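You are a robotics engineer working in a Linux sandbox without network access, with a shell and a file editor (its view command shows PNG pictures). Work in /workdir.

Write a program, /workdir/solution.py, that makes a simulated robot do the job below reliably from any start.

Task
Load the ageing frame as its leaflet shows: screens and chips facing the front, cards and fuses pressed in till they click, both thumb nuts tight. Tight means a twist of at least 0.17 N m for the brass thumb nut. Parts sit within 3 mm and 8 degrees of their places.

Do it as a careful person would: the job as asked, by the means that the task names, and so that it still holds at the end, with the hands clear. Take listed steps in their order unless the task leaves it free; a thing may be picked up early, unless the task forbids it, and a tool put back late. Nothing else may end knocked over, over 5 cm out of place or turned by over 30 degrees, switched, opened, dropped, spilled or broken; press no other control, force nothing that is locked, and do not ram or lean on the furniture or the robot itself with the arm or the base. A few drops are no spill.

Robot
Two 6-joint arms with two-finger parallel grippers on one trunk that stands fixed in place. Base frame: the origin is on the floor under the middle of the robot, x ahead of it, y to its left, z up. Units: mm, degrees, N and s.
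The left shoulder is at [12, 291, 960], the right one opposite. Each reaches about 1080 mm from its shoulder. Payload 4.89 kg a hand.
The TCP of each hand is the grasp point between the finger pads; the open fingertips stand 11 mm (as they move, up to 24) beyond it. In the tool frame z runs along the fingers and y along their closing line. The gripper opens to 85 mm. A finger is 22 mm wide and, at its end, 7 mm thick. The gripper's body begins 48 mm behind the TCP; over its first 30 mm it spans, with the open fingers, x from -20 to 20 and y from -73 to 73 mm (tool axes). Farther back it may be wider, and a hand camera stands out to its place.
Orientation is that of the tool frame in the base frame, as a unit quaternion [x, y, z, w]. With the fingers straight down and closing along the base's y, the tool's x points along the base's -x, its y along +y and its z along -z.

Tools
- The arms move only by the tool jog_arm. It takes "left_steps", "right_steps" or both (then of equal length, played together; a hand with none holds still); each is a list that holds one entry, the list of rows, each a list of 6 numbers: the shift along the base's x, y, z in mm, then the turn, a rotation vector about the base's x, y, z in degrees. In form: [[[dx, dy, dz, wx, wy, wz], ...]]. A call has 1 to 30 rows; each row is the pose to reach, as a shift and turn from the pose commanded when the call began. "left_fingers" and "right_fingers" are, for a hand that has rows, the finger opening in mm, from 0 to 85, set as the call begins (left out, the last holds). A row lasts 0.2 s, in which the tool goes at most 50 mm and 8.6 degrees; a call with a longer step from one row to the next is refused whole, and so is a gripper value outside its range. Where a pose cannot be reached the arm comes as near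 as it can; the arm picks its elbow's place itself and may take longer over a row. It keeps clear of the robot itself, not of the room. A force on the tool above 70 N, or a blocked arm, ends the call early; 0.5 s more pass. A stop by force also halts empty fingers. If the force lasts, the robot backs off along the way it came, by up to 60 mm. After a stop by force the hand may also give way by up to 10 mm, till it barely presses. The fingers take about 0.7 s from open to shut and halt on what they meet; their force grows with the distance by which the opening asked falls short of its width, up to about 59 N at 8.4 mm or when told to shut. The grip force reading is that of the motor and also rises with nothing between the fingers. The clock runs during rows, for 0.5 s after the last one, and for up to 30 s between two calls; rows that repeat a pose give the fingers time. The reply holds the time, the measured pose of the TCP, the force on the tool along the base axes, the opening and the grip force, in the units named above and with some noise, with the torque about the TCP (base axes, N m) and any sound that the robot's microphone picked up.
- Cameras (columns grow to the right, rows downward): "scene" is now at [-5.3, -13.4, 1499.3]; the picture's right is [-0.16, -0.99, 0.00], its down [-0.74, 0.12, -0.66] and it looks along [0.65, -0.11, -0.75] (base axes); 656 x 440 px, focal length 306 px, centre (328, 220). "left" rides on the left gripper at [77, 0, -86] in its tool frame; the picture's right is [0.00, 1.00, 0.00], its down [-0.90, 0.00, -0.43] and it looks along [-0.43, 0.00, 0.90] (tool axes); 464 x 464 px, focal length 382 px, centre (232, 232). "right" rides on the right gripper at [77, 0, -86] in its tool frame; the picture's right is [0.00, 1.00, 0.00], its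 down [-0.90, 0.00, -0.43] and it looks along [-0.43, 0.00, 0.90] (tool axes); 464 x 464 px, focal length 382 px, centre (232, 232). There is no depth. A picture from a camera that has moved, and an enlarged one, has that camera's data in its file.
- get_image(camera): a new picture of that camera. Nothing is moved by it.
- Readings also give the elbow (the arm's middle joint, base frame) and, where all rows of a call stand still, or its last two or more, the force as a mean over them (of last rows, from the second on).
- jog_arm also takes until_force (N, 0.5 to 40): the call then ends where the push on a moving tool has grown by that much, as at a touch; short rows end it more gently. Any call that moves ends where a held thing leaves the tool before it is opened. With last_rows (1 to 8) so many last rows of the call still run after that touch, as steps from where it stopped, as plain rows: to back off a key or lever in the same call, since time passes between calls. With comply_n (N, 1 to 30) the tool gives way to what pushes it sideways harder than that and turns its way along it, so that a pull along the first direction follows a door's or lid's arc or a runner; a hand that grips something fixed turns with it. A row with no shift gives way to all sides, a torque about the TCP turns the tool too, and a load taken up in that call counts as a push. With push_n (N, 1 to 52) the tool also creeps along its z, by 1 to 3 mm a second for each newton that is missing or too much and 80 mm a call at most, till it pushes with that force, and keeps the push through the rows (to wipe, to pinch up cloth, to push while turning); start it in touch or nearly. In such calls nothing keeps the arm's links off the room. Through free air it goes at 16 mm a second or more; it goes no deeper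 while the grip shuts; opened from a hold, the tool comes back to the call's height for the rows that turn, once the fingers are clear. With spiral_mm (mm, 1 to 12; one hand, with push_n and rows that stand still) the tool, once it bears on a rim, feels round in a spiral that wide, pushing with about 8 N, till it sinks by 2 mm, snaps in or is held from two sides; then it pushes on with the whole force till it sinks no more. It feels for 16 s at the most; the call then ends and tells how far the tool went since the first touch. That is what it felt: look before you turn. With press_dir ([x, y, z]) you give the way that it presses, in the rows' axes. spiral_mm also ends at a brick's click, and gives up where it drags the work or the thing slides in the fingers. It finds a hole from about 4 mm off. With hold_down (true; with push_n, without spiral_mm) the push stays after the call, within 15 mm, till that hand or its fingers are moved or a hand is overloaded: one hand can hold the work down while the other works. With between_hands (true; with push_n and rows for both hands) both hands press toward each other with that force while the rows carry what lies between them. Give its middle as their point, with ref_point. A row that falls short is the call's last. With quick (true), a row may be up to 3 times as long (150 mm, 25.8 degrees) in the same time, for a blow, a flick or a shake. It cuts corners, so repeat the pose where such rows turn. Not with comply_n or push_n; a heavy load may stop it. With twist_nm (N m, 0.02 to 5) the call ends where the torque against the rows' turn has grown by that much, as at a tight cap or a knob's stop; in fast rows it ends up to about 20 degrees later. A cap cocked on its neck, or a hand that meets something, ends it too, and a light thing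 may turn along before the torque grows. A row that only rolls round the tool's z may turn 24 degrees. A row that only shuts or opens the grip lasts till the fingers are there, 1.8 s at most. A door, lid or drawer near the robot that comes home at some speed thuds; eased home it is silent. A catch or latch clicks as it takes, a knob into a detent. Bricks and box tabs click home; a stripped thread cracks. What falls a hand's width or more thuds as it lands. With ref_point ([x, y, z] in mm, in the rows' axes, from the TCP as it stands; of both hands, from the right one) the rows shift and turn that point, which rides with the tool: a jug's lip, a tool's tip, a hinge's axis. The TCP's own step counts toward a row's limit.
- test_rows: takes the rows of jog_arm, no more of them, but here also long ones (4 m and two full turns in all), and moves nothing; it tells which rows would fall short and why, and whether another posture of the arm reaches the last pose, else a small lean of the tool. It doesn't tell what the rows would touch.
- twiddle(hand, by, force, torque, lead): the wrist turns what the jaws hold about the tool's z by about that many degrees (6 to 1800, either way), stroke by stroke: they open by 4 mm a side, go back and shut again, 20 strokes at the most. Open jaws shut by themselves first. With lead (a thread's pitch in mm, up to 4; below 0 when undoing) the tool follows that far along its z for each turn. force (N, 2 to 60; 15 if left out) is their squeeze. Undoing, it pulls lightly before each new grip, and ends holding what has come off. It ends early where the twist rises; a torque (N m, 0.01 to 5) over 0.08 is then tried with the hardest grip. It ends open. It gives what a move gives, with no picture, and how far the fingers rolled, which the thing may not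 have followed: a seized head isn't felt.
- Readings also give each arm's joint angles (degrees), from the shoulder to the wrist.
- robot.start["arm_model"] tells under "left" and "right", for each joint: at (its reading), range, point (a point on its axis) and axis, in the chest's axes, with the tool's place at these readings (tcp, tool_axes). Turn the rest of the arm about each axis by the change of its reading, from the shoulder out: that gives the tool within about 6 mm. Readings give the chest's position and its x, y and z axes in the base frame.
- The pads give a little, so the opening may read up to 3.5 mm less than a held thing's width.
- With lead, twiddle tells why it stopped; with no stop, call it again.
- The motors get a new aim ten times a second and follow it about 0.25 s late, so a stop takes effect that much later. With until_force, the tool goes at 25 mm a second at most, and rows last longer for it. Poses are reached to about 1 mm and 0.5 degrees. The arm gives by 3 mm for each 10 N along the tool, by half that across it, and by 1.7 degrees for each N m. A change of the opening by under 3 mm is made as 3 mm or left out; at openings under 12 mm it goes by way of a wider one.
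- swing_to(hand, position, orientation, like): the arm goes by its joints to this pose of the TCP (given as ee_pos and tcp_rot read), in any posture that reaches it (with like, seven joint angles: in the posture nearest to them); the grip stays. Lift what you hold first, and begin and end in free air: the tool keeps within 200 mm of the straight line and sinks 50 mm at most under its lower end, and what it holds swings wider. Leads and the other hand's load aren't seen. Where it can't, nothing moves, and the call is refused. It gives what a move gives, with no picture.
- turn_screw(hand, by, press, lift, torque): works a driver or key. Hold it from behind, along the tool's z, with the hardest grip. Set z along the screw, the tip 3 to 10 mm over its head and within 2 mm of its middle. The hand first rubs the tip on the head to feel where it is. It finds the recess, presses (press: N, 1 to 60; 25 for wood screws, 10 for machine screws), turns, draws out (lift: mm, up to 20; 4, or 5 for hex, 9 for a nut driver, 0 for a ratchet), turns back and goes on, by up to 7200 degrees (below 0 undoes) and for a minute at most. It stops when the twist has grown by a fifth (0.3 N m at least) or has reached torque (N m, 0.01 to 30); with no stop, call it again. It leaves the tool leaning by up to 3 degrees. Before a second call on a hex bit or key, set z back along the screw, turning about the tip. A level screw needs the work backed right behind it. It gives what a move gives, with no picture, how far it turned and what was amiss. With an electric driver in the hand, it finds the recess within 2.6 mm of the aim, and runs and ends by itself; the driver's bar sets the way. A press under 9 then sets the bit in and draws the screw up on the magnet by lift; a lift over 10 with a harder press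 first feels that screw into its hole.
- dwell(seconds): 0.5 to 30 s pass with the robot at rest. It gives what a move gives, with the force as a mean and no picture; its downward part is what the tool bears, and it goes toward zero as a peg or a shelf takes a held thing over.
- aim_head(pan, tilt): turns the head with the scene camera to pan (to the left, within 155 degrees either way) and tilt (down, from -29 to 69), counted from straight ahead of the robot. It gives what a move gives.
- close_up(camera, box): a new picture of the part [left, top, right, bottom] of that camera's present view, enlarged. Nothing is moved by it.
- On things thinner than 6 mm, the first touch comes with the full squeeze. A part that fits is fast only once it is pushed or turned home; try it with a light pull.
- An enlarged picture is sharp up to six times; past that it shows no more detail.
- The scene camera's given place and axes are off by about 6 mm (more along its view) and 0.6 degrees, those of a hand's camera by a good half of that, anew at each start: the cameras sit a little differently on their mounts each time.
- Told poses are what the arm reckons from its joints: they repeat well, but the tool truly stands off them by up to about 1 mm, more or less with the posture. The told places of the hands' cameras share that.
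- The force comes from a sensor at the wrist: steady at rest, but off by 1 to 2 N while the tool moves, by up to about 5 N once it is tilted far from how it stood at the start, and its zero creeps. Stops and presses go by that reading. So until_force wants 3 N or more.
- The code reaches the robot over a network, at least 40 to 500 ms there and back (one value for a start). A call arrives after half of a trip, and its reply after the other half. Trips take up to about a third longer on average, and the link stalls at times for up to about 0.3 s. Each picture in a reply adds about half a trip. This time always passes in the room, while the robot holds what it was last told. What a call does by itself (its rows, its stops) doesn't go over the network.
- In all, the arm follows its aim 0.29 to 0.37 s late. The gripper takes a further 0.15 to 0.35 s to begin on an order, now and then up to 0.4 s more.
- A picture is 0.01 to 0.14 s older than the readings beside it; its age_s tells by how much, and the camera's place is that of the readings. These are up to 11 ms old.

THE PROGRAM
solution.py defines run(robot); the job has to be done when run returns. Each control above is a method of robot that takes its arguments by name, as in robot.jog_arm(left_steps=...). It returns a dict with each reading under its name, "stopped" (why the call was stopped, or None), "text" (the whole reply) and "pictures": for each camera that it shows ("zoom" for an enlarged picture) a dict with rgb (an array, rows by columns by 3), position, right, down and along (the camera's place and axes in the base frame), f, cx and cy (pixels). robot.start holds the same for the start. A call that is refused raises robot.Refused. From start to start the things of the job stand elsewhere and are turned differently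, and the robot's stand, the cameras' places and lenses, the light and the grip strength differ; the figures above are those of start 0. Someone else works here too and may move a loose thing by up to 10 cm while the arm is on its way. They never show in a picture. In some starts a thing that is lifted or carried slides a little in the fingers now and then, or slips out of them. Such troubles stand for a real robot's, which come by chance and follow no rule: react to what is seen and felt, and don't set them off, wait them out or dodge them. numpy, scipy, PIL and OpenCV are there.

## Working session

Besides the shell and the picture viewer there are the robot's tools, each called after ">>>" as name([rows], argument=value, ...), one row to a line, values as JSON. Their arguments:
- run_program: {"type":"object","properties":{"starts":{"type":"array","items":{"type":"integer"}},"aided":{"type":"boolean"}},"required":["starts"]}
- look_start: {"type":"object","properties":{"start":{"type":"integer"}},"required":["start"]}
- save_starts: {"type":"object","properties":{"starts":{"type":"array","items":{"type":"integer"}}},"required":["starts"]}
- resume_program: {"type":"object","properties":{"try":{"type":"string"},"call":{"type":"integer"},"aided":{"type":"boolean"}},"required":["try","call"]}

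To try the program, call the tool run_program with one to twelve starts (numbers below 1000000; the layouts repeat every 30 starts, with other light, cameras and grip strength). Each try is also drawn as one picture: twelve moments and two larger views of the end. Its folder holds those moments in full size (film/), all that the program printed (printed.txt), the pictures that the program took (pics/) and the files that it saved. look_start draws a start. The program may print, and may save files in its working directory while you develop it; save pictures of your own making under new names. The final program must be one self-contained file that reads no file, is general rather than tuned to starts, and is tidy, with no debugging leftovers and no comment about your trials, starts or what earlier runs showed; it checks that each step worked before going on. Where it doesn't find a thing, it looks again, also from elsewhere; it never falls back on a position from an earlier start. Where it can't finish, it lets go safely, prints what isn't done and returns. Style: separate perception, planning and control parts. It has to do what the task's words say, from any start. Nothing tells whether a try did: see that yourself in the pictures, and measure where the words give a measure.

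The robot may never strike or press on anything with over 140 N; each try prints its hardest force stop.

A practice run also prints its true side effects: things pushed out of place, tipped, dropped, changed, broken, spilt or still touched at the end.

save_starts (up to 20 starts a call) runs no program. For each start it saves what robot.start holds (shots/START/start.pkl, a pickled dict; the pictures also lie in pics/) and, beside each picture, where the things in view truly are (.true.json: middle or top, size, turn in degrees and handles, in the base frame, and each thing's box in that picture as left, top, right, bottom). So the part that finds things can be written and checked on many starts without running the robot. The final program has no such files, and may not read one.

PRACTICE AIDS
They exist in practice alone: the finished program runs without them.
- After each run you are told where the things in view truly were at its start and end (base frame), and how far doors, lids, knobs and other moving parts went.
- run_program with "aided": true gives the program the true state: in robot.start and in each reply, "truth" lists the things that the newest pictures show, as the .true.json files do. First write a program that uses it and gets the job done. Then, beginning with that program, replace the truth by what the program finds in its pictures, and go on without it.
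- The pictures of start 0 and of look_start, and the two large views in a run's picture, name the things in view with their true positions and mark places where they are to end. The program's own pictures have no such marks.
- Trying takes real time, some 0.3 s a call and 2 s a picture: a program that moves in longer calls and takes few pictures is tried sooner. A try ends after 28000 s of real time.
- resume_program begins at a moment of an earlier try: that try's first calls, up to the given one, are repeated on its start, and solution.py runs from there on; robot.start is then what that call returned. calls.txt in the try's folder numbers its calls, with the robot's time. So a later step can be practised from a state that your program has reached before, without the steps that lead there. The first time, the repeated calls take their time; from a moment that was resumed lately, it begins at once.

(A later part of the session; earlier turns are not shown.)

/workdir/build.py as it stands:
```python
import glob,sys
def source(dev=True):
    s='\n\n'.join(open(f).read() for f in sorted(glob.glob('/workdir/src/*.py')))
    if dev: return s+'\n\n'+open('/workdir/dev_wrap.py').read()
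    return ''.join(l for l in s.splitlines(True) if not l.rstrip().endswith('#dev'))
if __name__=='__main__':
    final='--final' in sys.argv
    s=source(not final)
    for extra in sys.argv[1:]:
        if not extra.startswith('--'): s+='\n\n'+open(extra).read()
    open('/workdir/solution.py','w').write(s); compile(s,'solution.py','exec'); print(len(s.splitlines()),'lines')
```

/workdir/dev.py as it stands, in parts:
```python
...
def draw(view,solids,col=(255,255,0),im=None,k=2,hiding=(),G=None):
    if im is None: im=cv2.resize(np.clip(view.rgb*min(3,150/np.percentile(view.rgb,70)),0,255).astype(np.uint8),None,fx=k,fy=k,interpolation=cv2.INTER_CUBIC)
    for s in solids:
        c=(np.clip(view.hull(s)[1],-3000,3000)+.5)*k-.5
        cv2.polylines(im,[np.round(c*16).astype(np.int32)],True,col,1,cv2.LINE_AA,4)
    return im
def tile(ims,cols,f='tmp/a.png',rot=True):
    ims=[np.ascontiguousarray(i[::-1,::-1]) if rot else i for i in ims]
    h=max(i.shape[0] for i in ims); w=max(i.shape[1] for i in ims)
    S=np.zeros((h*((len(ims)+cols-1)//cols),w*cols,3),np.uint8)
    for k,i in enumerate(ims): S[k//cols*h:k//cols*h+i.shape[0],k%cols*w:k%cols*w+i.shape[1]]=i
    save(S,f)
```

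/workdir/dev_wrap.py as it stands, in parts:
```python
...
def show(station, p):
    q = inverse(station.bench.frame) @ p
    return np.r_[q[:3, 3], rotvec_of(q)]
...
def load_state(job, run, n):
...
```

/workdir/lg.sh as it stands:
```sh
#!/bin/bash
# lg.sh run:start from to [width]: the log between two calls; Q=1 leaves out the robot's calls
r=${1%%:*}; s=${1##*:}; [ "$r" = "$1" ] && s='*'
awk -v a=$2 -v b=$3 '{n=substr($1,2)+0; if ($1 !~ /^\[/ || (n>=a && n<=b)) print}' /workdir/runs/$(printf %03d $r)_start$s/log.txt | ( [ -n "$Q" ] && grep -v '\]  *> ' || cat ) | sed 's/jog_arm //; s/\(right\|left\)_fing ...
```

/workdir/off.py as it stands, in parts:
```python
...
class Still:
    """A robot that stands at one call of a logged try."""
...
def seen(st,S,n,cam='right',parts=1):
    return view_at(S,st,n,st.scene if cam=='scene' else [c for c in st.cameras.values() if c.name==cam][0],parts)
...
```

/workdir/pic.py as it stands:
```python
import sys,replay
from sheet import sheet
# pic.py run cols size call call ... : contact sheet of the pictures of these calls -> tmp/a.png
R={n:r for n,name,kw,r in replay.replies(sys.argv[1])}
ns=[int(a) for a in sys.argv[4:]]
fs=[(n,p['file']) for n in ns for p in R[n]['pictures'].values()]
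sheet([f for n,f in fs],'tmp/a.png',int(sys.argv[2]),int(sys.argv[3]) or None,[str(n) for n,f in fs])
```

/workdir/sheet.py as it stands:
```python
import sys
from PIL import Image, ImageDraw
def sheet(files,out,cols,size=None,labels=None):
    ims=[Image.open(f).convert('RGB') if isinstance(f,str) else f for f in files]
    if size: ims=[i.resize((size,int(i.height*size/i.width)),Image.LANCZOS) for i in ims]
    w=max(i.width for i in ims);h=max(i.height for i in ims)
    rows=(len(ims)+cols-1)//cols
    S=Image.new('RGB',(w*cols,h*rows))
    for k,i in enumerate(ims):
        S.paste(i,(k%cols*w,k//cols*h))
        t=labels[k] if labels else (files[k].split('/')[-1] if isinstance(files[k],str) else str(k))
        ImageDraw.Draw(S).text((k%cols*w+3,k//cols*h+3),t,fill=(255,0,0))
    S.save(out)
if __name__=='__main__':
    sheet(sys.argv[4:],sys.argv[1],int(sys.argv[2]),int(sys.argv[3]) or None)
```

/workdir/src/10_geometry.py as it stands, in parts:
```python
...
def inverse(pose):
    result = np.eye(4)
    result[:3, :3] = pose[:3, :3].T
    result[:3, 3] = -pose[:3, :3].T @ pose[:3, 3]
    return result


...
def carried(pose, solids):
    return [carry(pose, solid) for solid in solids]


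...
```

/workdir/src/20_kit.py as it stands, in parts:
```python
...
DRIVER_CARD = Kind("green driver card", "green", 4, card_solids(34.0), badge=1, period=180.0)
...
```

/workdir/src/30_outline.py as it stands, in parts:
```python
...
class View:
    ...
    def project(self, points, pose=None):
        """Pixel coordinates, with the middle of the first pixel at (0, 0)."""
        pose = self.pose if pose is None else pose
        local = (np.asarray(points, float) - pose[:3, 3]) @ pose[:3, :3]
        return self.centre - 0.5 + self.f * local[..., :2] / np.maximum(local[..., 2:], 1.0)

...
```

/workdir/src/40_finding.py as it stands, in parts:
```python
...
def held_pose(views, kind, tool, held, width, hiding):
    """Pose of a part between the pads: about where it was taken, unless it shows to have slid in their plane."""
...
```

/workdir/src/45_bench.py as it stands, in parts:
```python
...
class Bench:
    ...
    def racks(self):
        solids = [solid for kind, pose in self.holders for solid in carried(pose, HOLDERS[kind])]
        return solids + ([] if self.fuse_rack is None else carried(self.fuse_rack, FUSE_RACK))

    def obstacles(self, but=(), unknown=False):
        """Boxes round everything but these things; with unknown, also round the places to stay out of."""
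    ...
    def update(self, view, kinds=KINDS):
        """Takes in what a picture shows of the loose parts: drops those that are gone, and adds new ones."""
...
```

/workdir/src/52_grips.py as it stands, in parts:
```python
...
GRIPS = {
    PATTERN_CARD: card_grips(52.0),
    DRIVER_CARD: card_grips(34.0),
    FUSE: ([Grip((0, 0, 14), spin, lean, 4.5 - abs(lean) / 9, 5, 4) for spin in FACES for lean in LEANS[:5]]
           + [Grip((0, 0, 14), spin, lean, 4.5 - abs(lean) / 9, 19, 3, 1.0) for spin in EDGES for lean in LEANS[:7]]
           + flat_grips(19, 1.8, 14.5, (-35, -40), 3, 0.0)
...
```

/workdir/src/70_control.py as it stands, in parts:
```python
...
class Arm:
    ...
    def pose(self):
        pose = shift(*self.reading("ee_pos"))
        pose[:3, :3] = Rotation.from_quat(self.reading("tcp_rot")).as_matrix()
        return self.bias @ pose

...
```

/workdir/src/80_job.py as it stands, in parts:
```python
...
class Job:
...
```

```bash
cd /workdir && ./lg.sh 19:21 190 211 230 | grep -v 'settle\|facing\|candidate'; python3 pic.py 19:21 4 400 190 198 199 205 206 210 211 212
```

```text
[190 302s] inspect green driver card 0 [213.13 153.74 -23.98 1.06 0.02 0.07] moved [ 2.64 -0.83 0.01 -0.16 0.15 -0.2 ] 1 156
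[191 305s] > r 7 {f:42} [1044.2 -196.4 814. ] F [-1. -0.2 -0.1] M [ 0.07 -0.15 -0.12] w 42.40 g 0.20 
[192 306s] > r 3 {} [1044.4 -196.9 814.2] F [-0.5 -0.6 -0.5] M [ 0.14 -0.1 -0.09] w 42.40 g 0 
[193 308s] > r 6 {until_force:4} [1044.2 -196.9 790.4] F [-0.4 -0.4 0.2] M [ 0.09 -0.06 -0.08] w 42.40 g 0.10 
[194 310s] > r 7 {until_force:4} [1044. -197. 783.5] F [-1.2 -0.2 -0.1] M [ 0.08 -0.16 -0.13] w 42.40 g 0 
[195 312s] > r 1 {f:0} [1044.1 -197. 783.7] F [-0.9 -0.7 -0.7] M [ 0.18 -0.17 -0.08] w 34 g 57.80 
[195 312s] take -0.81 34 [ 0.37 0. -0.49] [-0.23 0.1 -0.09]
[196 314s] > r 5 {} [1044.2 -196.7 798.4] F [-0.7 -0.3 -0.5] M [ 0.11 -0.13 -0.12] w 34 g 57.60 
[197 316s] > r 9 {} [ 948.4 -292. 799.7] F [-0.6 -0.4 -0.9] M [ 0.11 -0.12 -0.1 ] w 34 g 57.70 
[199 316s] as taken [ 0.41 -0.01 0.35 -0.02 -0.16 0.06] 0.75 135
[199 316s] in hand [-2.89 -0. -0.2 -0.05 -8.75 0.07] 0.89 131
[199 316s] frame as seen [0. 0. 0.] 0 0
[200 318s] > r 4 {} [ 949.7 -291.2 799.9] F [-0.5 -0.6 -0.4] M [ 0.15 -0.1 -0.09] w 34 g 57.60 
[201 320s] > r 3 {} [ 949. -291.3 799.9] F [-1.3 -0.2 -0.5] M [ 0.11 -0.19 -0.15] w 34 g 58 
[202 321s] > r 3 {} [ 949.6 -291.6 800.4] F [-0.3 -0.7 -0.3] M [ 0.15 -0.07 -0.08] w 34 g 57.40 
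[202 321s] above [212.9 19.34 -7.47 0.24 0.26 0.25]
[203 322s] > r 2 {until_force:4} [ 949.4 -291.4 794.1] F [-1.2 -0.8 0.1] M [ 0.14 -0.14 -0.13] w 34 g 57.60 
[204 326s] > r 14 {until_force:4} [ 949.7 -291.7 782.1] F [-1.1 -0.5 1.9] M [ 0.2 -0.19 -0.13] w 34 g 57.80 
[204 326s] contact [213.07 19.41 -25.76 0.34 0.22 0.24]
[206 326s] as taken [-0.1 -0. -0.05 -0.01 -0.1 0.01] 1 116
[206 326s] in hand [-0.1 -0. -0.05 -0.01 -0.1 0.01] 1 116
[206 326s] lies at [ 0.44 -0.15 -1.83 0.33 -0.02 0.23]
[207 327s] > r 1 {f:42} [ 949.4 -291.7 780.8] F [-0.9 -0.5 -0.1] M [ 0.13 -0.12 -0.12] w 42.80 g 0.10 
[208 329s] > r 6 {} [ 949.3 -291.7 805.8] F [-1.5 -0.7 -0.7] M [ 0.17 -0.23 -0.18] w 42.80 g 0.10 
[208 329s] MOVE driver card 4 seat right ((0, 0, 39), 0, 0, 4.50) 0.27 from [213.07 19.26 -25.77 0.25 0.22 0.23]
[209 334s] > r 19 {f:85} [ 954.5 -287.5 852.2] F [-0.3 0.1 -0.1] M [ 0. -0.06 -0.02] w 85.20 g 0.10 
[210 334s] inspect green driver card 0 [212.83 18.64 -25.77 0.89 0.22 0.04] moved [-0.61 -0.27 0. 0.46 -0.45 -0.19] 0.23 162
```

View /workdir/tmp/a.png

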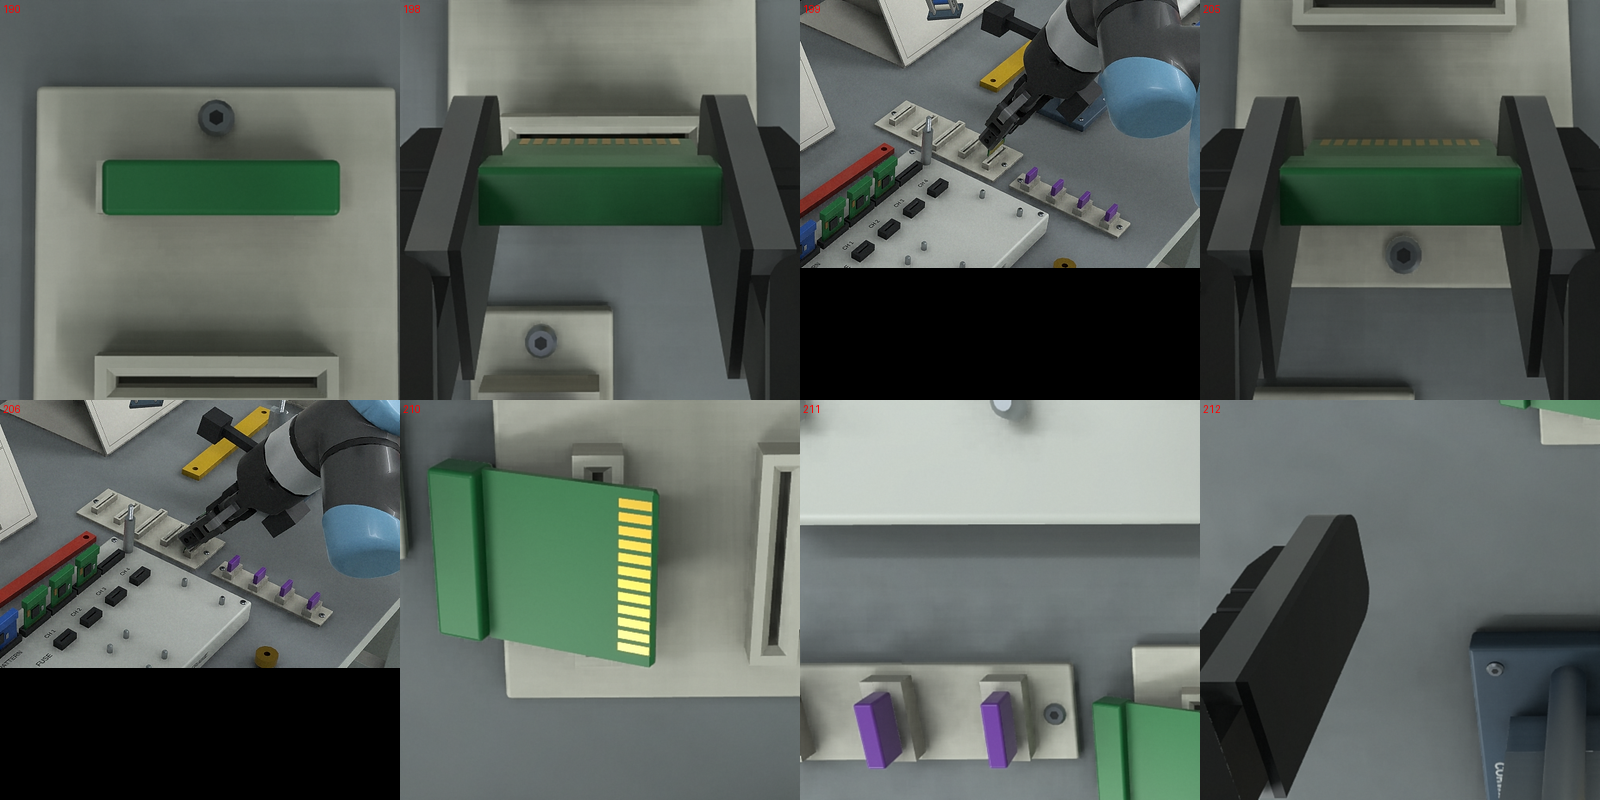

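```bash
cd /workdir && cat >> off.py <<'E'
def job_at(run,n):
    """The job with the state dumped at or before call n of a logged try, and that try's calls."""
    S=Still(run); job=Job(S); load_state(job,run,n)
    for k in sorted(S.by):
        if k<=n: job.station.link.readings.update(S.by[k][2])
    return job,job.station,S
E
cat > tmp/t6.py <<'E'
exec(open('/workdir/off.py').read())
job,st,S=job_at('19:21',188)
arm=st.arms[0]
grip=[g for g in GRIPS[DRIVER_CARD] if g.label==((0,0,28),-90,28,4)][0]
ims=[]
for n in (198,205):
    v=[seen(st,S,n),seen(st,S,n+1,'scene')]
    held=inverse(grip.pose)
    fit=held_pose(v,DRIVER_CARD,arm.pose,held,34,st.bench.obstacles())
    print(fit.values,fit.support,show(st,fit.pose),show(st,arm.pose@held))
    for x in v:
        im=dev.draw(x,carried(arm.pose@held,DRIVER_CARD.bulk),(255,0,0),k=2)
        im=dev.draw(x,carried(fit.pose,DRIVER_CARD.bulk),im=im,k=2)
        im=dev.draw(x,st.bench.racks(),(0,255,255),im=im,k=2)
        if x is v[1]:
            c=(x.project(fit.pose[:3,3])*2).astype(int); im=cv2.resize(im[max(c[1]-200,0):c[1]+100,c[0]-150:c[0]+150],None,fx=3,fy=3,interpolation=cv2.INTER_CUBIC)
        ims.append(cv2.resize(im,(700,700)))
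dev.tile(ims,2,rot=False)
E
python3 tmp/t6.py
```

```text
[0 0s]   as taken [ 0.42 -0.    0.34 -0.03 -0.02  0.06] 0.73 133
[-2.73 -0.   -0.17 -0.05 -8.44  0.07] 0.8854961832061069 [212.71  11.8   -9.31  -8.72  -0.22  -0.14] [212.71  17.86  -8.75  -0.29  -0.21  -0.04]
[0 0s]   as taken [ 0.34 -0.01  0.28 -0.03 -0.13  0.05] 0.77 124
[-2.91 -0.   -0.24 -0.04 -8.77  0.06] 1.0 [213.07  19.2  -26.37   0.23   0.22   0.25] [213.04  25.43 -24.79   9.     0.24   0.3 ]
```

View /workdir/tmp/a.png

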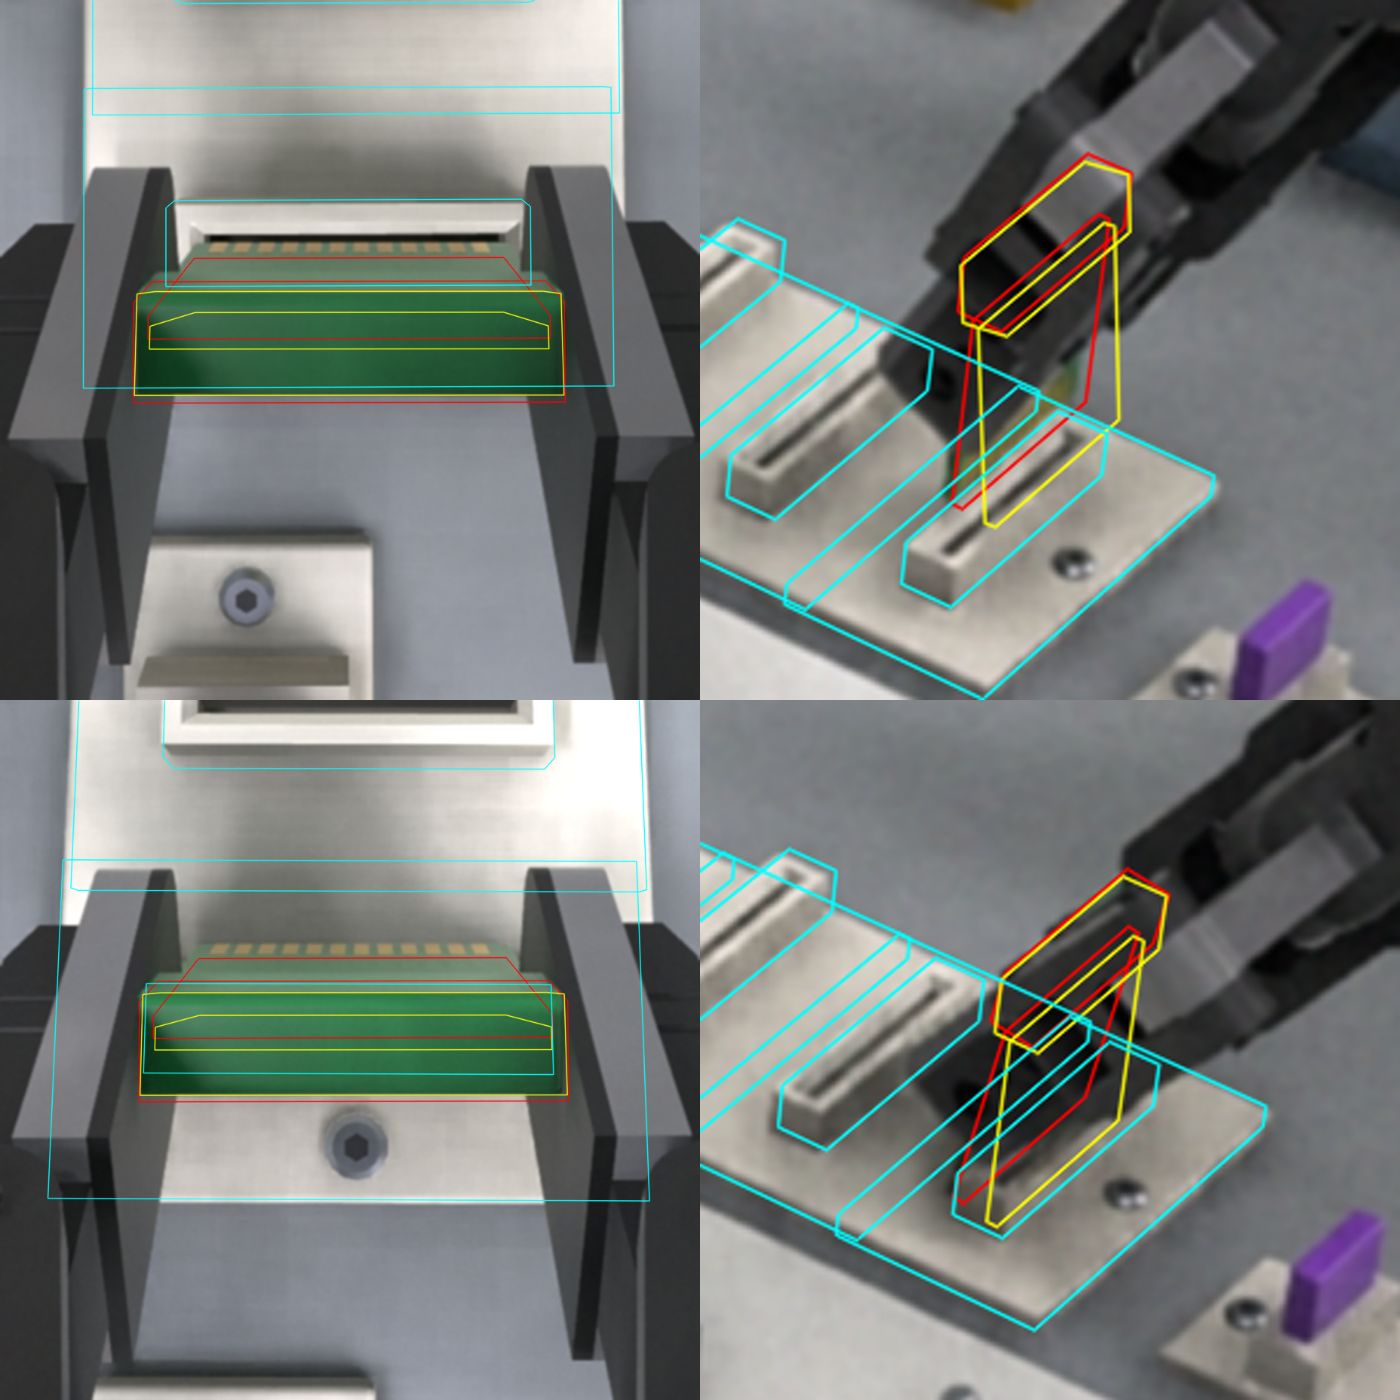

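```bash
cd /workdir && ./lg.sh 19:10 160 165 330; echo; ./lg.sh 19:21 98 114 230 | grep -v settle; echo; Q=1 ./lg.sh 19:1 150 260 190 | grep -v 'settle\|as taken\|facing\|search\|candidate'
```

```text
[160 276s] > r 6 {until_force:4} [ 811.2 -342.1 784.2] F [ 0. -0.2 0.8] M [ 0.01 0.01 -0.01] w 12.80 g 0 
[161 278s] > r 7 {until_force:4} [ 811.4 -342.1 778.2] F [-0.3 0.3 0.7] M [-0.06 -0.04 -0.02] w 12.80 g 0.20 
[162 280s] > r 1 {f:0} [ 811.4 -342.1 778.1] F [0. 0.3 1. ] M [-0.05 0.01 -0.03] w 5.20 g 60.30 
[162 280s] take 0.18 5.20 [0.46 0.05 0.08] [-0.04 -0.11 -0.02]
[163 282s] > r 5 {} [ 811.3 -342.1 792. ] F [-0.1 -0.3 0. ] M [ 0.04 -0.02 -0.03] w 0 g 51.30 stopped in row 5 (right hand): the held thing left the tool; the commanded pose is now the measured one
[164 283s] > r 5 {f:13} [ 811.2 -342. 831.8] F [-0.2 -0.3 0.1] M [ 0.05 -0.03 -0.02] w 12.80 g 0.20 
[164 283s] MISHAP fuse 1 it slipped out of the fingers
[165 288s] > r 18 {} [ 379.8 -400. 1099.7] F [-0.2 0. 0.1] M [ 0. -0.04 -0.01] w 12.80 g 0 

[98 141s] > r 7 {until_force:4} [ 996.4 -238.5 803.9] F [-0.7 -0.7 -0.7] M [ 0.07 -0.12 0.04] w 17.20 g 0 
[99 143s] > r 6 {until_force:4} [ 996.8 -237.5 797.9] F [-0.9 0. -0.8] M [-0.02 -0.14 0.01] w 17.20 g 0.10 
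[100 144s] > r 1 {f:0} [ 996.8 -237.6 798. ] F [-0.8 -0.2 -0.7] M [-0.02 -0.12 -0.04] w 8 g 57.80 
[100 144s] take -0.17 8 [ 0.03 -0.17 -0.05] [ 0.01 -0.04 0.2 ]
[101 146s] > r 5 {} [ 996.5 -237.4 811.6] F [-0.9 0.1 -0.8] M [-0.04 -0.15 0. ] w 8 g 57.90 
[102 150s] > r 19 {} [769.4 -39.6 837.2] F [-0.3 -0.1 -0.9] M [ 0. -0.07 0.01] w 8 g 57.70 
[104 150s] as taken [0.09 0.04 0.01 0.08 0.04 0.04] 0.66 95
[104 150s] in hand [ 1.88 -0.11 -2.13 0.3 -0.82 0.27] 0.86 95
[104 150s] frame as seen [ 0.37 -0.03 -0. ] 0.97 36
[105 152s] > r 3 {} [767.7 -38.1 834.4] F [-0.8 0. -0.6] M [ 0. -0.12 0.02] w 8 g 57.30 
[105 152s] above [-87.83 63.2 15.19 -0.2 -0.17 0.13]
[106 153s] > r 2 {until_force:4} [767.8 -38.1 828.8] F [-0.7 0.1 -0.6] M [-0.06 -0.15 0.02] w 8 g 57.50 
[107 155s] > r 13 {until_force:4} [767.9 -38. 827.5] F [-0.8 -0.1 0.8] M [-0.03 -0.17 0.03] w 8 g 57.90 stopped in row 6 (right hand): touch
[107 155s] contact [-87.76 63.41 8.29 -0.2 -0.17 0.13]
[108 156s] > r 4 {push_n:15, } [768. -37.9 826.5] F [-2.4 -2.2 14.6] M [-0.07 0.12 -0.01] w 8 g 58.20 
[108 156s] push 15 [-87.76 63.56 7.29 -0.2 -0.17 0.13]
[109 158s] > r 4 {push_n:30, } [768.2 -37.9 826.4] F [-2.1 -4.6 29. ] M [-0.03 0.29 0.01] w 8 g 57.70 
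[109 158s] push 30 [-87.55 63.84 7.19 -0.03 -0.24 0.01]
[110 160s] > r 4 {push_n:2, } [768.8 -39.2 825.6] F [ 4.3 -1.5 1.3] M [ 0.03 -0.22 0.03] w 8 g 58 heard: snap
[110 160s] eased [-86.49 63.45 6.36 0.09 0.07 0.08]
[111 162s] > r 1 {f:17} [768.8 -39.2 825.5] F [-0.8 -0.1 -0.8] M [-0.01 -0.14 0.01] w 16.80 g 0.10 
[112 164s] > r 6 {} [767.5 -38. 849.3] F [-0.3 -0.2 -1.4] M [-0.01 -0.09 0. ] w 16.80 g 0.10 
[113 166s] > r 6 {f:85} [754.9 -26.4 873.4] F [-0.8 0.1 -0.8] M [-0.03 -0.14 0.01] w 84.80 g 0 
[114 166s] seated [-87. 63.09 1. 0.02 -0.07 0.17] 1 (([-87.51 63.72 21.98], (768, 812), -45, 0))
[114 166s] MOVE driver card 1 seat right ((0, 0, 39), 0, 0, 4.50) 0.38 from [211.07 17.17 -23.99 1.49 0.02 0.23]

[153 288s] seated [100.77 63.08 1.11 -0.01 -0.06 -0.06] 0.97 ()
[153 288s] MOVE fuse 1 seat right ((0, 0, 14), 0, 0, 4) 0.24 from [ 201.06 -139.37 -23.3 0. 0. 0.55]
[155 296s] inspect fuse 0 [ 200.23 -138.49 -23.31 -0. 0. -0.25] moved [ 0.04 1.2 -0. -0. 0. -0.8 ] 1 145
[161 308s] take -0.02 5.20 [0.23 0.01 0.08] [ 0.17 -0.19 -0.06]
[165 313s] in hand [0.03 0. 0.02 0. 0. 0. ] 1 19
[165 313s] frame as seen [-0.01 0.23 -0.01] 0.67 46
[168 319s] above [-31.91 23.28 14.98 -0.32 0.29 0.41]
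[170 322s] contact [-31.83 23.35 6.78 -0.32 0.29 0.41]
[171 324s] push 15 [-31.63 23.23 5.28 -0.28 0.19 0.41]
[172 325s] push 30 [-31.63 23.32 5.18 -0.26 -0.17 0.3 ]
[173 327s] push 50 [-31.74 23.69 -0.82 -0.11 -0.23 0.3 ]
[174 328s] eased [-31.77 23.6 -0.82 -0.26 -0.17 0.3 ]
[179 336s] seated [-31.52 23.17 1.1 -0.12 -0.09 0.04] 1 (([-32.04 23.89 10.88], (769, 789), -45, 0))
[179 336s] MOVE fuse 2 seat right ((0, 0, 14), 0, 0, 4) 0.24 from [200.64 -71.03 -23.3 0. 0. 0.48]
[181 339s] inspect fuse 0 [200.15 -70.62 -23.3 -0. 0. -0.24] moved [-0.06 0.64 -0. -0. 0. -0.71] 1 145
[188 353s] take 0.08 5.20 [0.02 0.5 0.08] [ 0.06 -0.15 0.03]
[192 358s] in hand [-0.12 0. -0.1 0. -0.03 -0. ] 0.95 19
[192 358s] frame as seen [-0.01 -0.01 0. ] 0.52 44
[195 363s] above [12.96 23.77 14.89 -0.19 -0.01 0.05]
[197 366s] contact [12.83 23.39 6.99 -0.24 0.1 0.05]
[198 368s] push 15 [12.79 23.4 5.59 -0.34 0.05 0.05]
[199 370s] push 30 [12.84 23.52 5.19 -0.26 -0.16 0.05]
[200 371s] push 50 [12.84 23.61 5.09 -0.23 -0.52 0.05]
[201 373s] eased [12.71 23.56 5.09 -0.3 -0.05 0.05]
[204 375s] in hand [-0.16 0. -0.12 0. -0.03 -0. ] 1 19
[204 375s] frame as seen [-0.01 -0.08 0. ] 0.64 42
[207 380s] above [12.16 23.11 15.11 0.02 0.05 -0.06]
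[209 383s] contact [12.44 23.68 7.01 0.02 0.05 -0.06]
[210 385s] push 15 [12.47 23.44 5.81 0.21 -0.12 0.05]
[211 386s] push 30 [12.6 23.53 4.21 0.26 -0.22 0.05]
[212 388s] push 50 [12.81 23.84 0.01 0.3 -0.33 0.05]
[213 390s] eased [12.82 23.75 0.01 0.26 -0.22 0.05]
[218 397s] seated [12.29 23.4 0.84 -0.1 -0.18 -0.11] 1 (([12.51 23.24 10.88], (769, 788), -45, 0))
[218 397s] MOVE fuse 3 seat right ((0, 0, 14), 0, 0, 4) 0.24 from [200.77 -36.96 -23.3 0. 0. 0.74]
[220 401s] inspect fuse 0 [200.29 -36.65 -23.31 -0. 0. -0.26] moved [-0.12 0.56 -0. -0. 0. -0.99] 1 145
[227 414s] take -0.22 5.20 [-0.25 0.04 -0.22] [-0.1 0.04 0.05]
[231 419s] in hand [-0.03 -0. -0.03 -0. -0.01 0. ] 1 19
[231 419s] frame as seen [-0. 0.15 -0. ] 0.53 40
[232 421s] above [56.03 23.56 14.93 0.32 0.16 0.15]
[234 424s] contact [56.1 23.49 6.83 0.32 0.16 0.15]
[235 426s] push 15 [56.54 23.38 5.23 0.26 0.02 0.15]
[236 428s] push 30 [56.68 23.48 0.73 0.3 -0.09 0.15]
[237 429s] eased [56.62 23.45 0.73 0.26 0.02 0.15]
[242 436s] seated [56.47 23.17 0.94 -0.09 -0.13 0.06] 1 (([56.35 23.3 10.88], (769, 788), -45, 0))
[244 442s] inspect fuse 0 [230.27 -82.51 -25.46 75.04 -59.01 -59.24] moved [ 19.98 -11.82 -0.06 -0.23 0.19 -173.9 ] 0.87 90
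[246 447s] inspect fuse 1 [228.79 -81.06 -27.68 63.98 -39.42 -66.98] moved [-0.02 2.07 -2.28 15.64 14.08 4.7 ] 0.99 298
[251 455s] STOPPED no part for fuse 4 was found within reach
```

```bash
cd /workdir && grep -n 'stopped' runs/019_start1/log.txt | grep -v 'touch\|changed by' | cut -c1-420; grep -h 'stopped' runs/019_start1[03]/log.txt | grep -v 'touch\|changed by' | cut -c1-300;  grep 'facing fuse\|found fuse' runs/019_start1/log.txt; python3 pic.py 19:1 2 600 244 246
```

```text
140:[80 156s]   > jog_arm r 4 {push_n:50, press_dir:(0, 0, -1)} [742.  -82.9 820.3] F [-3.2 -1.5  2.3] M [0.09 0.18 0.03] w 8.00 g 54.70 heard: snap | stops so far: 1, the hardest at 70 N | stopped in row 4 (right hand): the force on the tool passed its limit at 70 N (the readings are from after the stop); the commanded pose is now the measured one
246:[149 283s]   > jog_arm r 4 {push_n:30, press_dir:(0, 0, -1)} [ 833.8 -174.9  822.5] F [-3.8  0.   0.7] M [-0.23  0.01 -0.08] w 8.00 g 54.90 heard: snap | stops so far: 2, the hardest at 70 N | stopped in row 4 (right hand): the force on the tool passed its limit at 70 N (the readings are from after the stop); the commanded pose is now the measured one
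[163 282s]   > jog_arm r 5 {} [ 811.3 -342.1  792. ] F [-0.1 -0.3  0. ] M [ 0.04 -0.02 -0.03] w 0.00 g 51.30 stopped in row 5 (right hand): the held thing left the tool; the commanded pose is now the measured one
[357 787s]   > twiddle r 0 {hand:right, by:1800, force:20, torque:0.25, lead:1.00} [670.1 -11.5 850.2] F [-0.6 -0.3  0.2] M [ 0.05 -0.09 -0.01] w 34.00 g 0.10 fingers rolled: 181.0 | strokes: 4 | stopped: the twist at the wrist rose to the torque asked for
[381 987s]   > twiddle r 0 {hand:right, by:1800, force:20, torque:0.25, lead:1.00} [ 858.3 -199.3  849.6] F [ 0.1 -0.5  0.1] M [ 0.07  0.01 -0.01] w 34.00 g 0.10 fingers rolled: 240.0 | strokes: 4 | stopped: the twist at the wrist rose to the torque asked for
[307 723s]   > twiddle r 0 {hand:right, by:1800, force:20, torque:0.25, lead:1.00} [670.5 -11.7 851.1] F [ 0.1 -0.6 -0.1] M [0.07 0.03 0.  ] w 34.50 g 0.10 fingers rolled: 181.0 | strokes: 4 | stopped: the twist at the wrist rose to the torque asked for
[331 924s]   > twiddle r 0 {hand:right, by:1800, force:20, torque:0.25, lead:1.00} [ 858.6 -200.   851.2] F [0.  0.2 0. ] M [-0.03  0.02  0.01] w 34.50 g 0.00 fingers rolled: 249.0 | strokes: 4 | stopped: the twist at the wrist rose to the torque asked for
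[420 1096s]   > jog_arm l 30 {left_fingers:85.00} [ 815.7  191.5 1050.8] F [1. 0. 0.] M [ 0.    0.16 -0.02] w 85.20 g 0.10 the left forearm leant on something, up to 66 N | hardest press of base, trunk or arm so far: 61 N | stops so far: 1 | stopped in row 13 (left hand): the arm was blocked (forear
[421 1098s]   > jog_arm l 22 {left_fingers:85.00} [ 815.4  198.9 1050.9] F [ 0.8  0.3 -0.1] M [-0.05  0.12 -0.02] w 85.20 g 0.00 the left forearm leant on something, up to 30 N | hardest press of base, trunk or arm so far: 61 N | stops so far: 2 | stopped in row 5 (left hand): the arm was blocked (f
[422 1100s]   > jog_arm l 21 {left_fingers:85.00} [ 814.2  197.7 1050.5] F [0.  0.3 0. ] M [-0.05  0.01  0.01] w 85.20 g 0.10 the left forearm leant on something, up to 57 N | hardest press of base, trunk or arm so far: 61 N | stops so far: 3 | stopped in row 4 (left hand): the arm was blocked (fore
[423 1102s]   > jog_arm l 21 {left_fingers:85.00} [ 805.2  187.9 1049.4] F [0.4 0.7 0.5] M [-0.08  0.06  0.01] w 85.20 g 0.10 the left forearm leant on something, up to 56 N | hardest press of base, trunk or arm so far: 61 N | stops so far: 4 | stopped in row 4 (left hand): the arm was blocked; the 
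[424 1114s]   > jog_arm l 21 {left_fingers:85.00} [ 808.4  201.2 1053.7] F [0.6 0.6 0. ] M [-0.1   0.08  0.  ] w 85.20 g 0.10 the left forearm leant on something, up to 24 N | hardest press of base, trunk or arm so far: 61 N | stops so far: 5 | stopped in row 5 (left hand): the arm was blocked (fore
[425 1126s]   > jog_arm l 22 {left_fingers:85.00} [ 790.8  195.9 1051.5] F [0.2 0.5 0.1] M [-0.06  0.04  0.  ] w 85.20 g 0.00 the left forearm leant on something, up to 60 N | hardest press of base, trunk or arm so far: 61 N | stops so far: 6 | stopped in row 5 (left hand): the arm was blocked (fore
[426 1139s]   > jog_arm l 30 {left_fingers:85.00} [ 789.6  199.9 1052.9] F [1.1 0.8 0.6] M [-0.1   0.15 -0.02] w 85.20 g 0.10 the left forearm leant on something, up to 81 N | hardest press of base, trunk or arm so far: 80 N | stops so far: 7 | stopped in row 10 (left hand): the arm was blocked (for
[31 71s] found fuse [200.64 -71.03 -10.3 ] -44.60 0.00 score 0.72 1.00
[31 71s] found fuse [ 201.06 -139.37  -10.3 ] -44.53 0.00 score 0.66 0.86
[31 71s] found fuse [200.77 -36.96 -10.3 ] -44.34 0.00 score 0.72 1.00
[36 76s] facing fuse -0.15 0.92 0.92
[36 76s] found fuse [220.68 -86.61 -25.4 ] 52.44 90.13 score 0.53 0.92
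[244 442s] facing fuse 0.16 0.87 0.87
[246 447s] facing fuse -0.18 0.95 0.95
[246 447s] facing fuse -0.52 0.99 0.99
```

View /workdir/tmp/a.png

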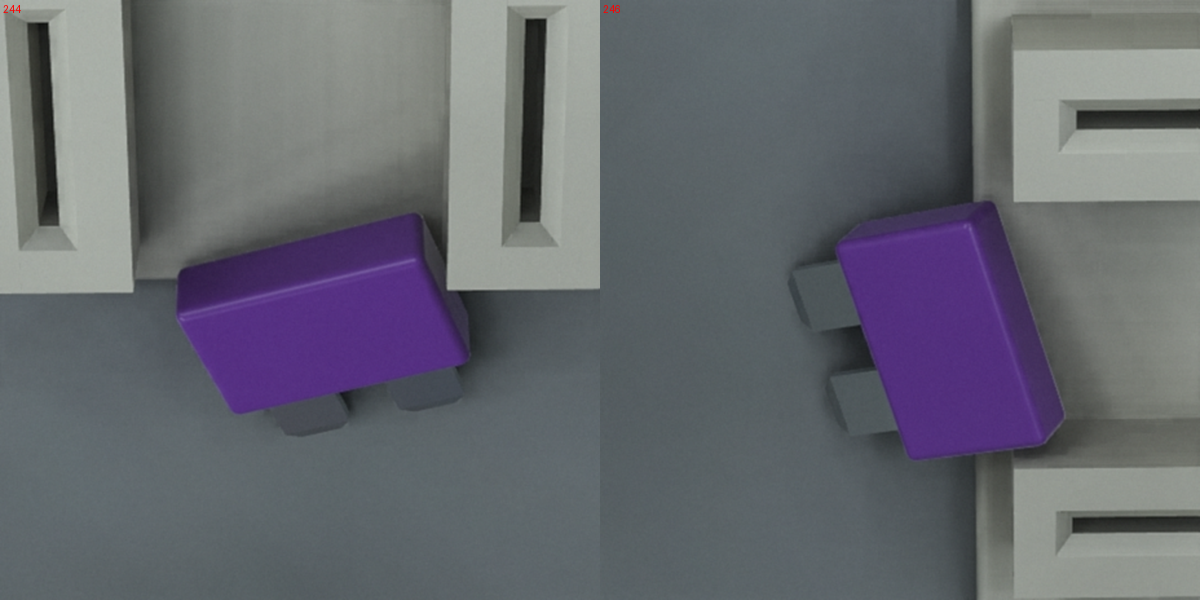

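```bash
cd /workdir && ./lg.sh 19:13 410 445 520 | grep -v 'settle\|facing'; ls runs/019_start13/film
```

```text
[411 1074s] > l 17 {f:85} [ 732.4 -146.6 907.4] F [ 0.4 -0.1 0.5] M [0.03 0.05 0. ] w 85.20 g 0 
[413 1078s] > l 17 {f:85} [ 728.3 -107.6 868.1] F [-0.7 0.1 -0.1] M [-0.01 -0.08 -0.02] w 85.20 g 0 
[415 1081s] > l 9 {f:85} [707.7 -78.4 862. ] F [ 0.8 -0.6 0.4] M [ 0.08 0.11 -0.01] w 85.20 g 0 
[417 1084s] > l 8 {f:85} [ 799.9 -173.2 862.9] F [ 0.7 -0.2 0.8] M [ 0.03 0.13 -0.02] w 85.20 g 0 
[418 1084s] calibrated left [ 720.12 -150.37 769.09] -45.02 [ 0.21 0.62 0.17 -0.02 2.26 -0.13 -0.32 -0.09 -0.01 -0.57] 0.97
[419 1092s] > l 30 {f:85} [ 815.2 88.2 1050.2] F [ 0.3 -0.3 -0.7] M [0.02 0.04 0.01] w 85.20 g 0.10 
[420 1096s] > l 30 {f:85} [ 815.7 191.5 1050.8] F [1. 0. 0.] M [ 0. 0.16 -0.02] w 85.20 g 0.10 the left forearm leant on something, up to 66 N | hardest press of base, trunk or arm so far: 61 N | stops so far: 1 | stopped in row 13 (left hand): the arm was blocked (forearm on something outside); the commanded pose is now the measured one
[420 1096s] MISHAP cradle 4 there is no way to it
[420 1096s] MOVE cradle 4 seat left ((0, 0, 9), 0, -20, 4) 10.75 from [-224.65 340.22 -28. 0.01 0. -85.68]
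[421 1098s] > l 22 {f:85} [ 815.4 198.9 1050.9] F [ 0.8 0.3 -0.1] M [-0.05 0.12 -0.02] w 85.20 g 0 the left forearm leant on something, up to 30 N | hardest press of base, trunk or arm so far: 61 N | stops so far: 2 | stopped in row 5 (left hand): the arm was blocked (forearm on something outside); the commanded pose is now the measured one
[421 1098s] MISHAP cradle 4 there is no way to it
[421 1098s] MOVE cradle 4 seat left ((-25, 0, 9), 0, -20, 4) 13 from [-224.65 340.22 -28. 0.01 0. -85.68]
[422 1100s] > l 21 {f:85} [ 814.2 197.7 1050.5] F [0. 0.3 0. ] M [-0.05 0.01 0.01] w 85.20 g 0.10 the left forearm leant on something, up to 57 N | hardest press of base, trunk or arm so far: 61 N | stops so far: 3 | stopped in row 4 (left hand): the arm was blocked (forearm on something outside); the commanded pose is now the measured one
[422 1100s] MISHAP cradle 4 there is no way to it
[422 1100s] MOVE cradle 4 seat left ((0, 0, 9), 0, -28, 4) 14.85 from [-224.65 340.22 -28. 0.01 0. -85.68]
[423 1102s] > l 21 {f:85} [ 805.2 187.9 1049.4] F [0.4 0.7 0.5] M [-0.08 0.06 0.01] w 85.20 g 0.10 the left forearm leant on something, up to 56 N | hardest press of base, trunk or arm so far: 61 N | stops so far: 4 | stopped in row 4 (left hand): the arm was blocked; the commanded pose is now the measured one
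[423 1102s] MISHAP cradle 4 there is no way to it
[423 1102s] MOVE cradle 4 seat left ((-25, 0, 9), 0, -10, 4) 16.31 from [-224.65 340.22 -28. 0.01 0. -85.68]
[424 1114s] > l 21 {f:85} [ 808.4 201.2 1053.7] F [0.6 0.6 0. ] M [-0.1 0.08 0. ] w 85.20 g 0.10 the left forearm leant on something, up to 24 N | hardest press of base, trunk or arm so far: 61 N | stops so far: 5 | stopped in row 5 (left hand): the arm was blocked (forearm on something outside); the commanded pose is now the measured one
[424 1114s] MISHAP cradle 4 there is no way to it
[424 1114s] MOVE cradle 4 seat left ((-25, 0, 9), 0, -28, 4) 18.11 from [-224.65 340.22 -28. 0.01 0. -85.68]
[425 1126s] > l 22 {f:85} [ 790.8 195.9 1051.5] F [0.2 0.5 0.1] M [-0.06 0.04 0. ] w 85.20 g 0 the left forearm leant on something, up to 60 N | hardest press of base, trunk or arm so far: 61 N | stops so far: 6 | stopped in row 5 (left hand): the arm was blocked (forearm on something outside); the commanded pose is now the measured one
[425 1126s] MISHAP cradle 4 there is no way to it
[425 1126s] MOVE cradle 4 (rest, [ -90. -140. -28. 0. 0. 180.]) left ((-25, 0, 9), 180, 10, 4) 19.49 from [-224.65 340.22 -28. 0.01 0. -85.68]
[426 1139s] > l 30 {f:85} [ 789.6 199.9 1052.9] F [1.1 0.8 0.6] M [-0.1 0.15 -0.02] w 85.20 g 0.10 the left forearm leant on something, up to 81 N | hardest press of base, trunk or arm so far: 80 N | stops so far: 7 | stopped in row 10 (left hand): the arm was blocked (forearm on something outside); the commanded pose is now the measured one
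[426 1139s] MISHAP cradle 4 there is no way to it
[426 1139s] MOVE cradle 4 seat left ((40, -6.25, 42), 90, -20, 4) 20.70 from [-224.65 340.22 -28. 0.01 0. -85.68]
[427 1152s] > l 17 {f:85} [753.1 238.8 849.8] F [-0.2 0.3 0.5] M [-0.05 0.01 -0.02] w 85.20 g 0 hardest press of base, trunk or arm so far: 80 N | stops so far: 7
[428 1152s] inspect cradle 0 [-225.94 340.63 -28.03 0.01 0. -85.6 ] moved [-0.62 1.21 -0.03 -0. -0.01 0.08] 1 169
[429 1156s] > l 15 {f:22} [766.4 226.8 827.9] F [-1. 0.5 -0.4] M [-0.09 -0.13 0.02] w 22.50 g 0.10 hardest press of base, trunk or arm so far: 80 N | stops so far: 7
[430 1158s] > l 3 {} [766.5 228.4 829.2] F [-0.2 0. 0.2] M [-0.01 0. 0. ] w 22.50 g 0.10 hardest press of base, trunk or arm so far: 80 N | stops so far: 7
[431 1159s] > l 3 {} [765.8 227.3 827.7] F [-0.7 -0.1 0.2] M [ 0.02 -0.07 0. ] w 22.50 g 0 hardest press of base, trunk or arm so far: 80 N | stops so far: 7
[432 1160s] > l 3 {} [766. 227.3 828.1] F [-0.2 0.6 -0.3] M [-0.09 -0.02 -0.04] w 22.50 g 0.10 hardest press of base, trunk or arm so far: 80 N | stops so far: 7
[433 1163s] > l 7 {until_force:4} [766.2 227.2 803.7] F [-0.5 0. 0. ] M [-0.02 -0.06 0.01] w 22.50 g 0 hardest press of base, trunk or arm so far: 80 N | stops so far: 7
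[434 1165s] > l 6 {until_force:4} [766.6 227.1 798.2] F [0. 0. 0.4] M [ 0. 0.03 -0.02] w 22.50 g 0.10 hardest press of base, trunk or arm so far: 80 N | stops so far: 7
[435 1166s] > l 1 {f:0} [766.6 227.2 798.2] F [0. 0.1 0.1] M [-0.01 0.01 0. ] w 14.10 g 47.50 hardest press of base, trunk or arm so far: 80 N | stops so far: 7
[435 1166s] take 0.11 14.10 [ 0.34 0.12 -0. ] [ 0.17 0.07 -0.06]
[436 1168s] > l 5 {} [766.2 227.1 812.1] F [-0.1 0.2 -0.5] M [-0.06 -0.01 -0.05] w 14.10 g 46.30 hardest press of base, trunk or arm so far: 80 N | stops so far: 7
[437 1175s] > l 30 {} [ 574.3 -114.9 1094.6] F [ 0.8 -0.9 -0.2] M [0.08 0.1 0.08] w 14.10 g 46.60 hardest press of base, trunk or arm so far: 80 N | stops so far: 7
[438 1179s] > l 15 {} [ 643.9 -187.4 842.2] F [ 0.6 -0.3 0.6] M [-0.02 0.1 0.06] w 14.10 g 47.10 hardest press of base, trunk or arm so far: 80 N | stops so far: 7
[440 1179s] as taken [ 0.06 -0.29 0.14 0.49 -0.12 0.03] 0.76 234
[440 1179s] in hand [ 0.06 -0.29 0.14 0.49 -0.12 0.03] 0.76 234
[441 1181s] > l 3 {} [ 643.7 -186.9 842.6] F [ 1.4 -0.9 0.2] M [0.09 0.18 0.08] w 14.10 g 47 hardest press of base, trunk or arm so far: 80 N | stops so far: 7
[442 1182s] > l 3 {} [ 643.4 -187.2 842.3] F [ 0.2 -0.2 -0.3] M [0. 0.02 0.02] w 14.10 g 46.60 hardest press of base, trunk or arm so far: 80 N | stops so far: 7
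[443 1184s] > l 3 {} [ 643.5 -187.6 842.4] F [ 0.8 -0.6 0.1] M [0.04 0.1 0.06] w 14.10 g 47 hardest press of base, trunk or arm so far: 80 N | stops so far: 7
[443 1184s] above [-67.89 -69.2 15.92 -0.1 -0.08 -0.09]
[444 1185s] > l 2 {until_force:4} [ 643.5 -187.5 837.5] F [ 0.4 -0.1 0.2] M [-0.04 0.06 0.03] w 14.10 g 47.10 hardest press of base, trunk or arm so far: 80 N | stops so far: 7
[445 1189s] > l 15 {until_force:4} [ 643.5 -187.6 826.3] F [ 1.3 -0.7 0.9] M [0.11 0.11 0.09] w 14.10 g 46.90 hardest press of base, trunk or arm so far: 80 N | stops so far: 7 | stopped in row 15 (left hand): touch
[445 1189s] contact [-67.89 -69.2 -0.18 -0.1 -0.08 -0.09]
00_0s.png
01_39s.png
02_86s.png
03_131s.png
04_185s.png
05_259s.png
06_366s.png
07_506s.png
08_888s.png
09_1041s.png
10_1218s.png
11_1369s.png
```

```bash
cd /workdir && python3 - <<'E'
import glob
from sheet import sheet
fs=sorted(glob.glob('runs/019_start13/film/*.png'))
print(fs)
sheet(fs[8:12],'tmp/a.png',2,700)
E
```

```text
['runs/019_start13/film/00_0s.png', 'runs/019_start13/film/01_39s.png', 'runs/019_start13/film/02_86s.png', 'runs/019_start13/film/03_131s.png', 'runs/019_start13/film/04_185s.png', 'runs/019_start13/film/05_259s.png', 'runs/019_start13/film/06_366s.png', 'runs/019_start13/film/07_506s.png', 'runs/019_start13/film/08_888s.png', 'runs/019_start13/film/09_1041s.png', 'runs/019_start13/film/10_1218s.png', 'runs/019_start13/film/11_1369s.png']
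```

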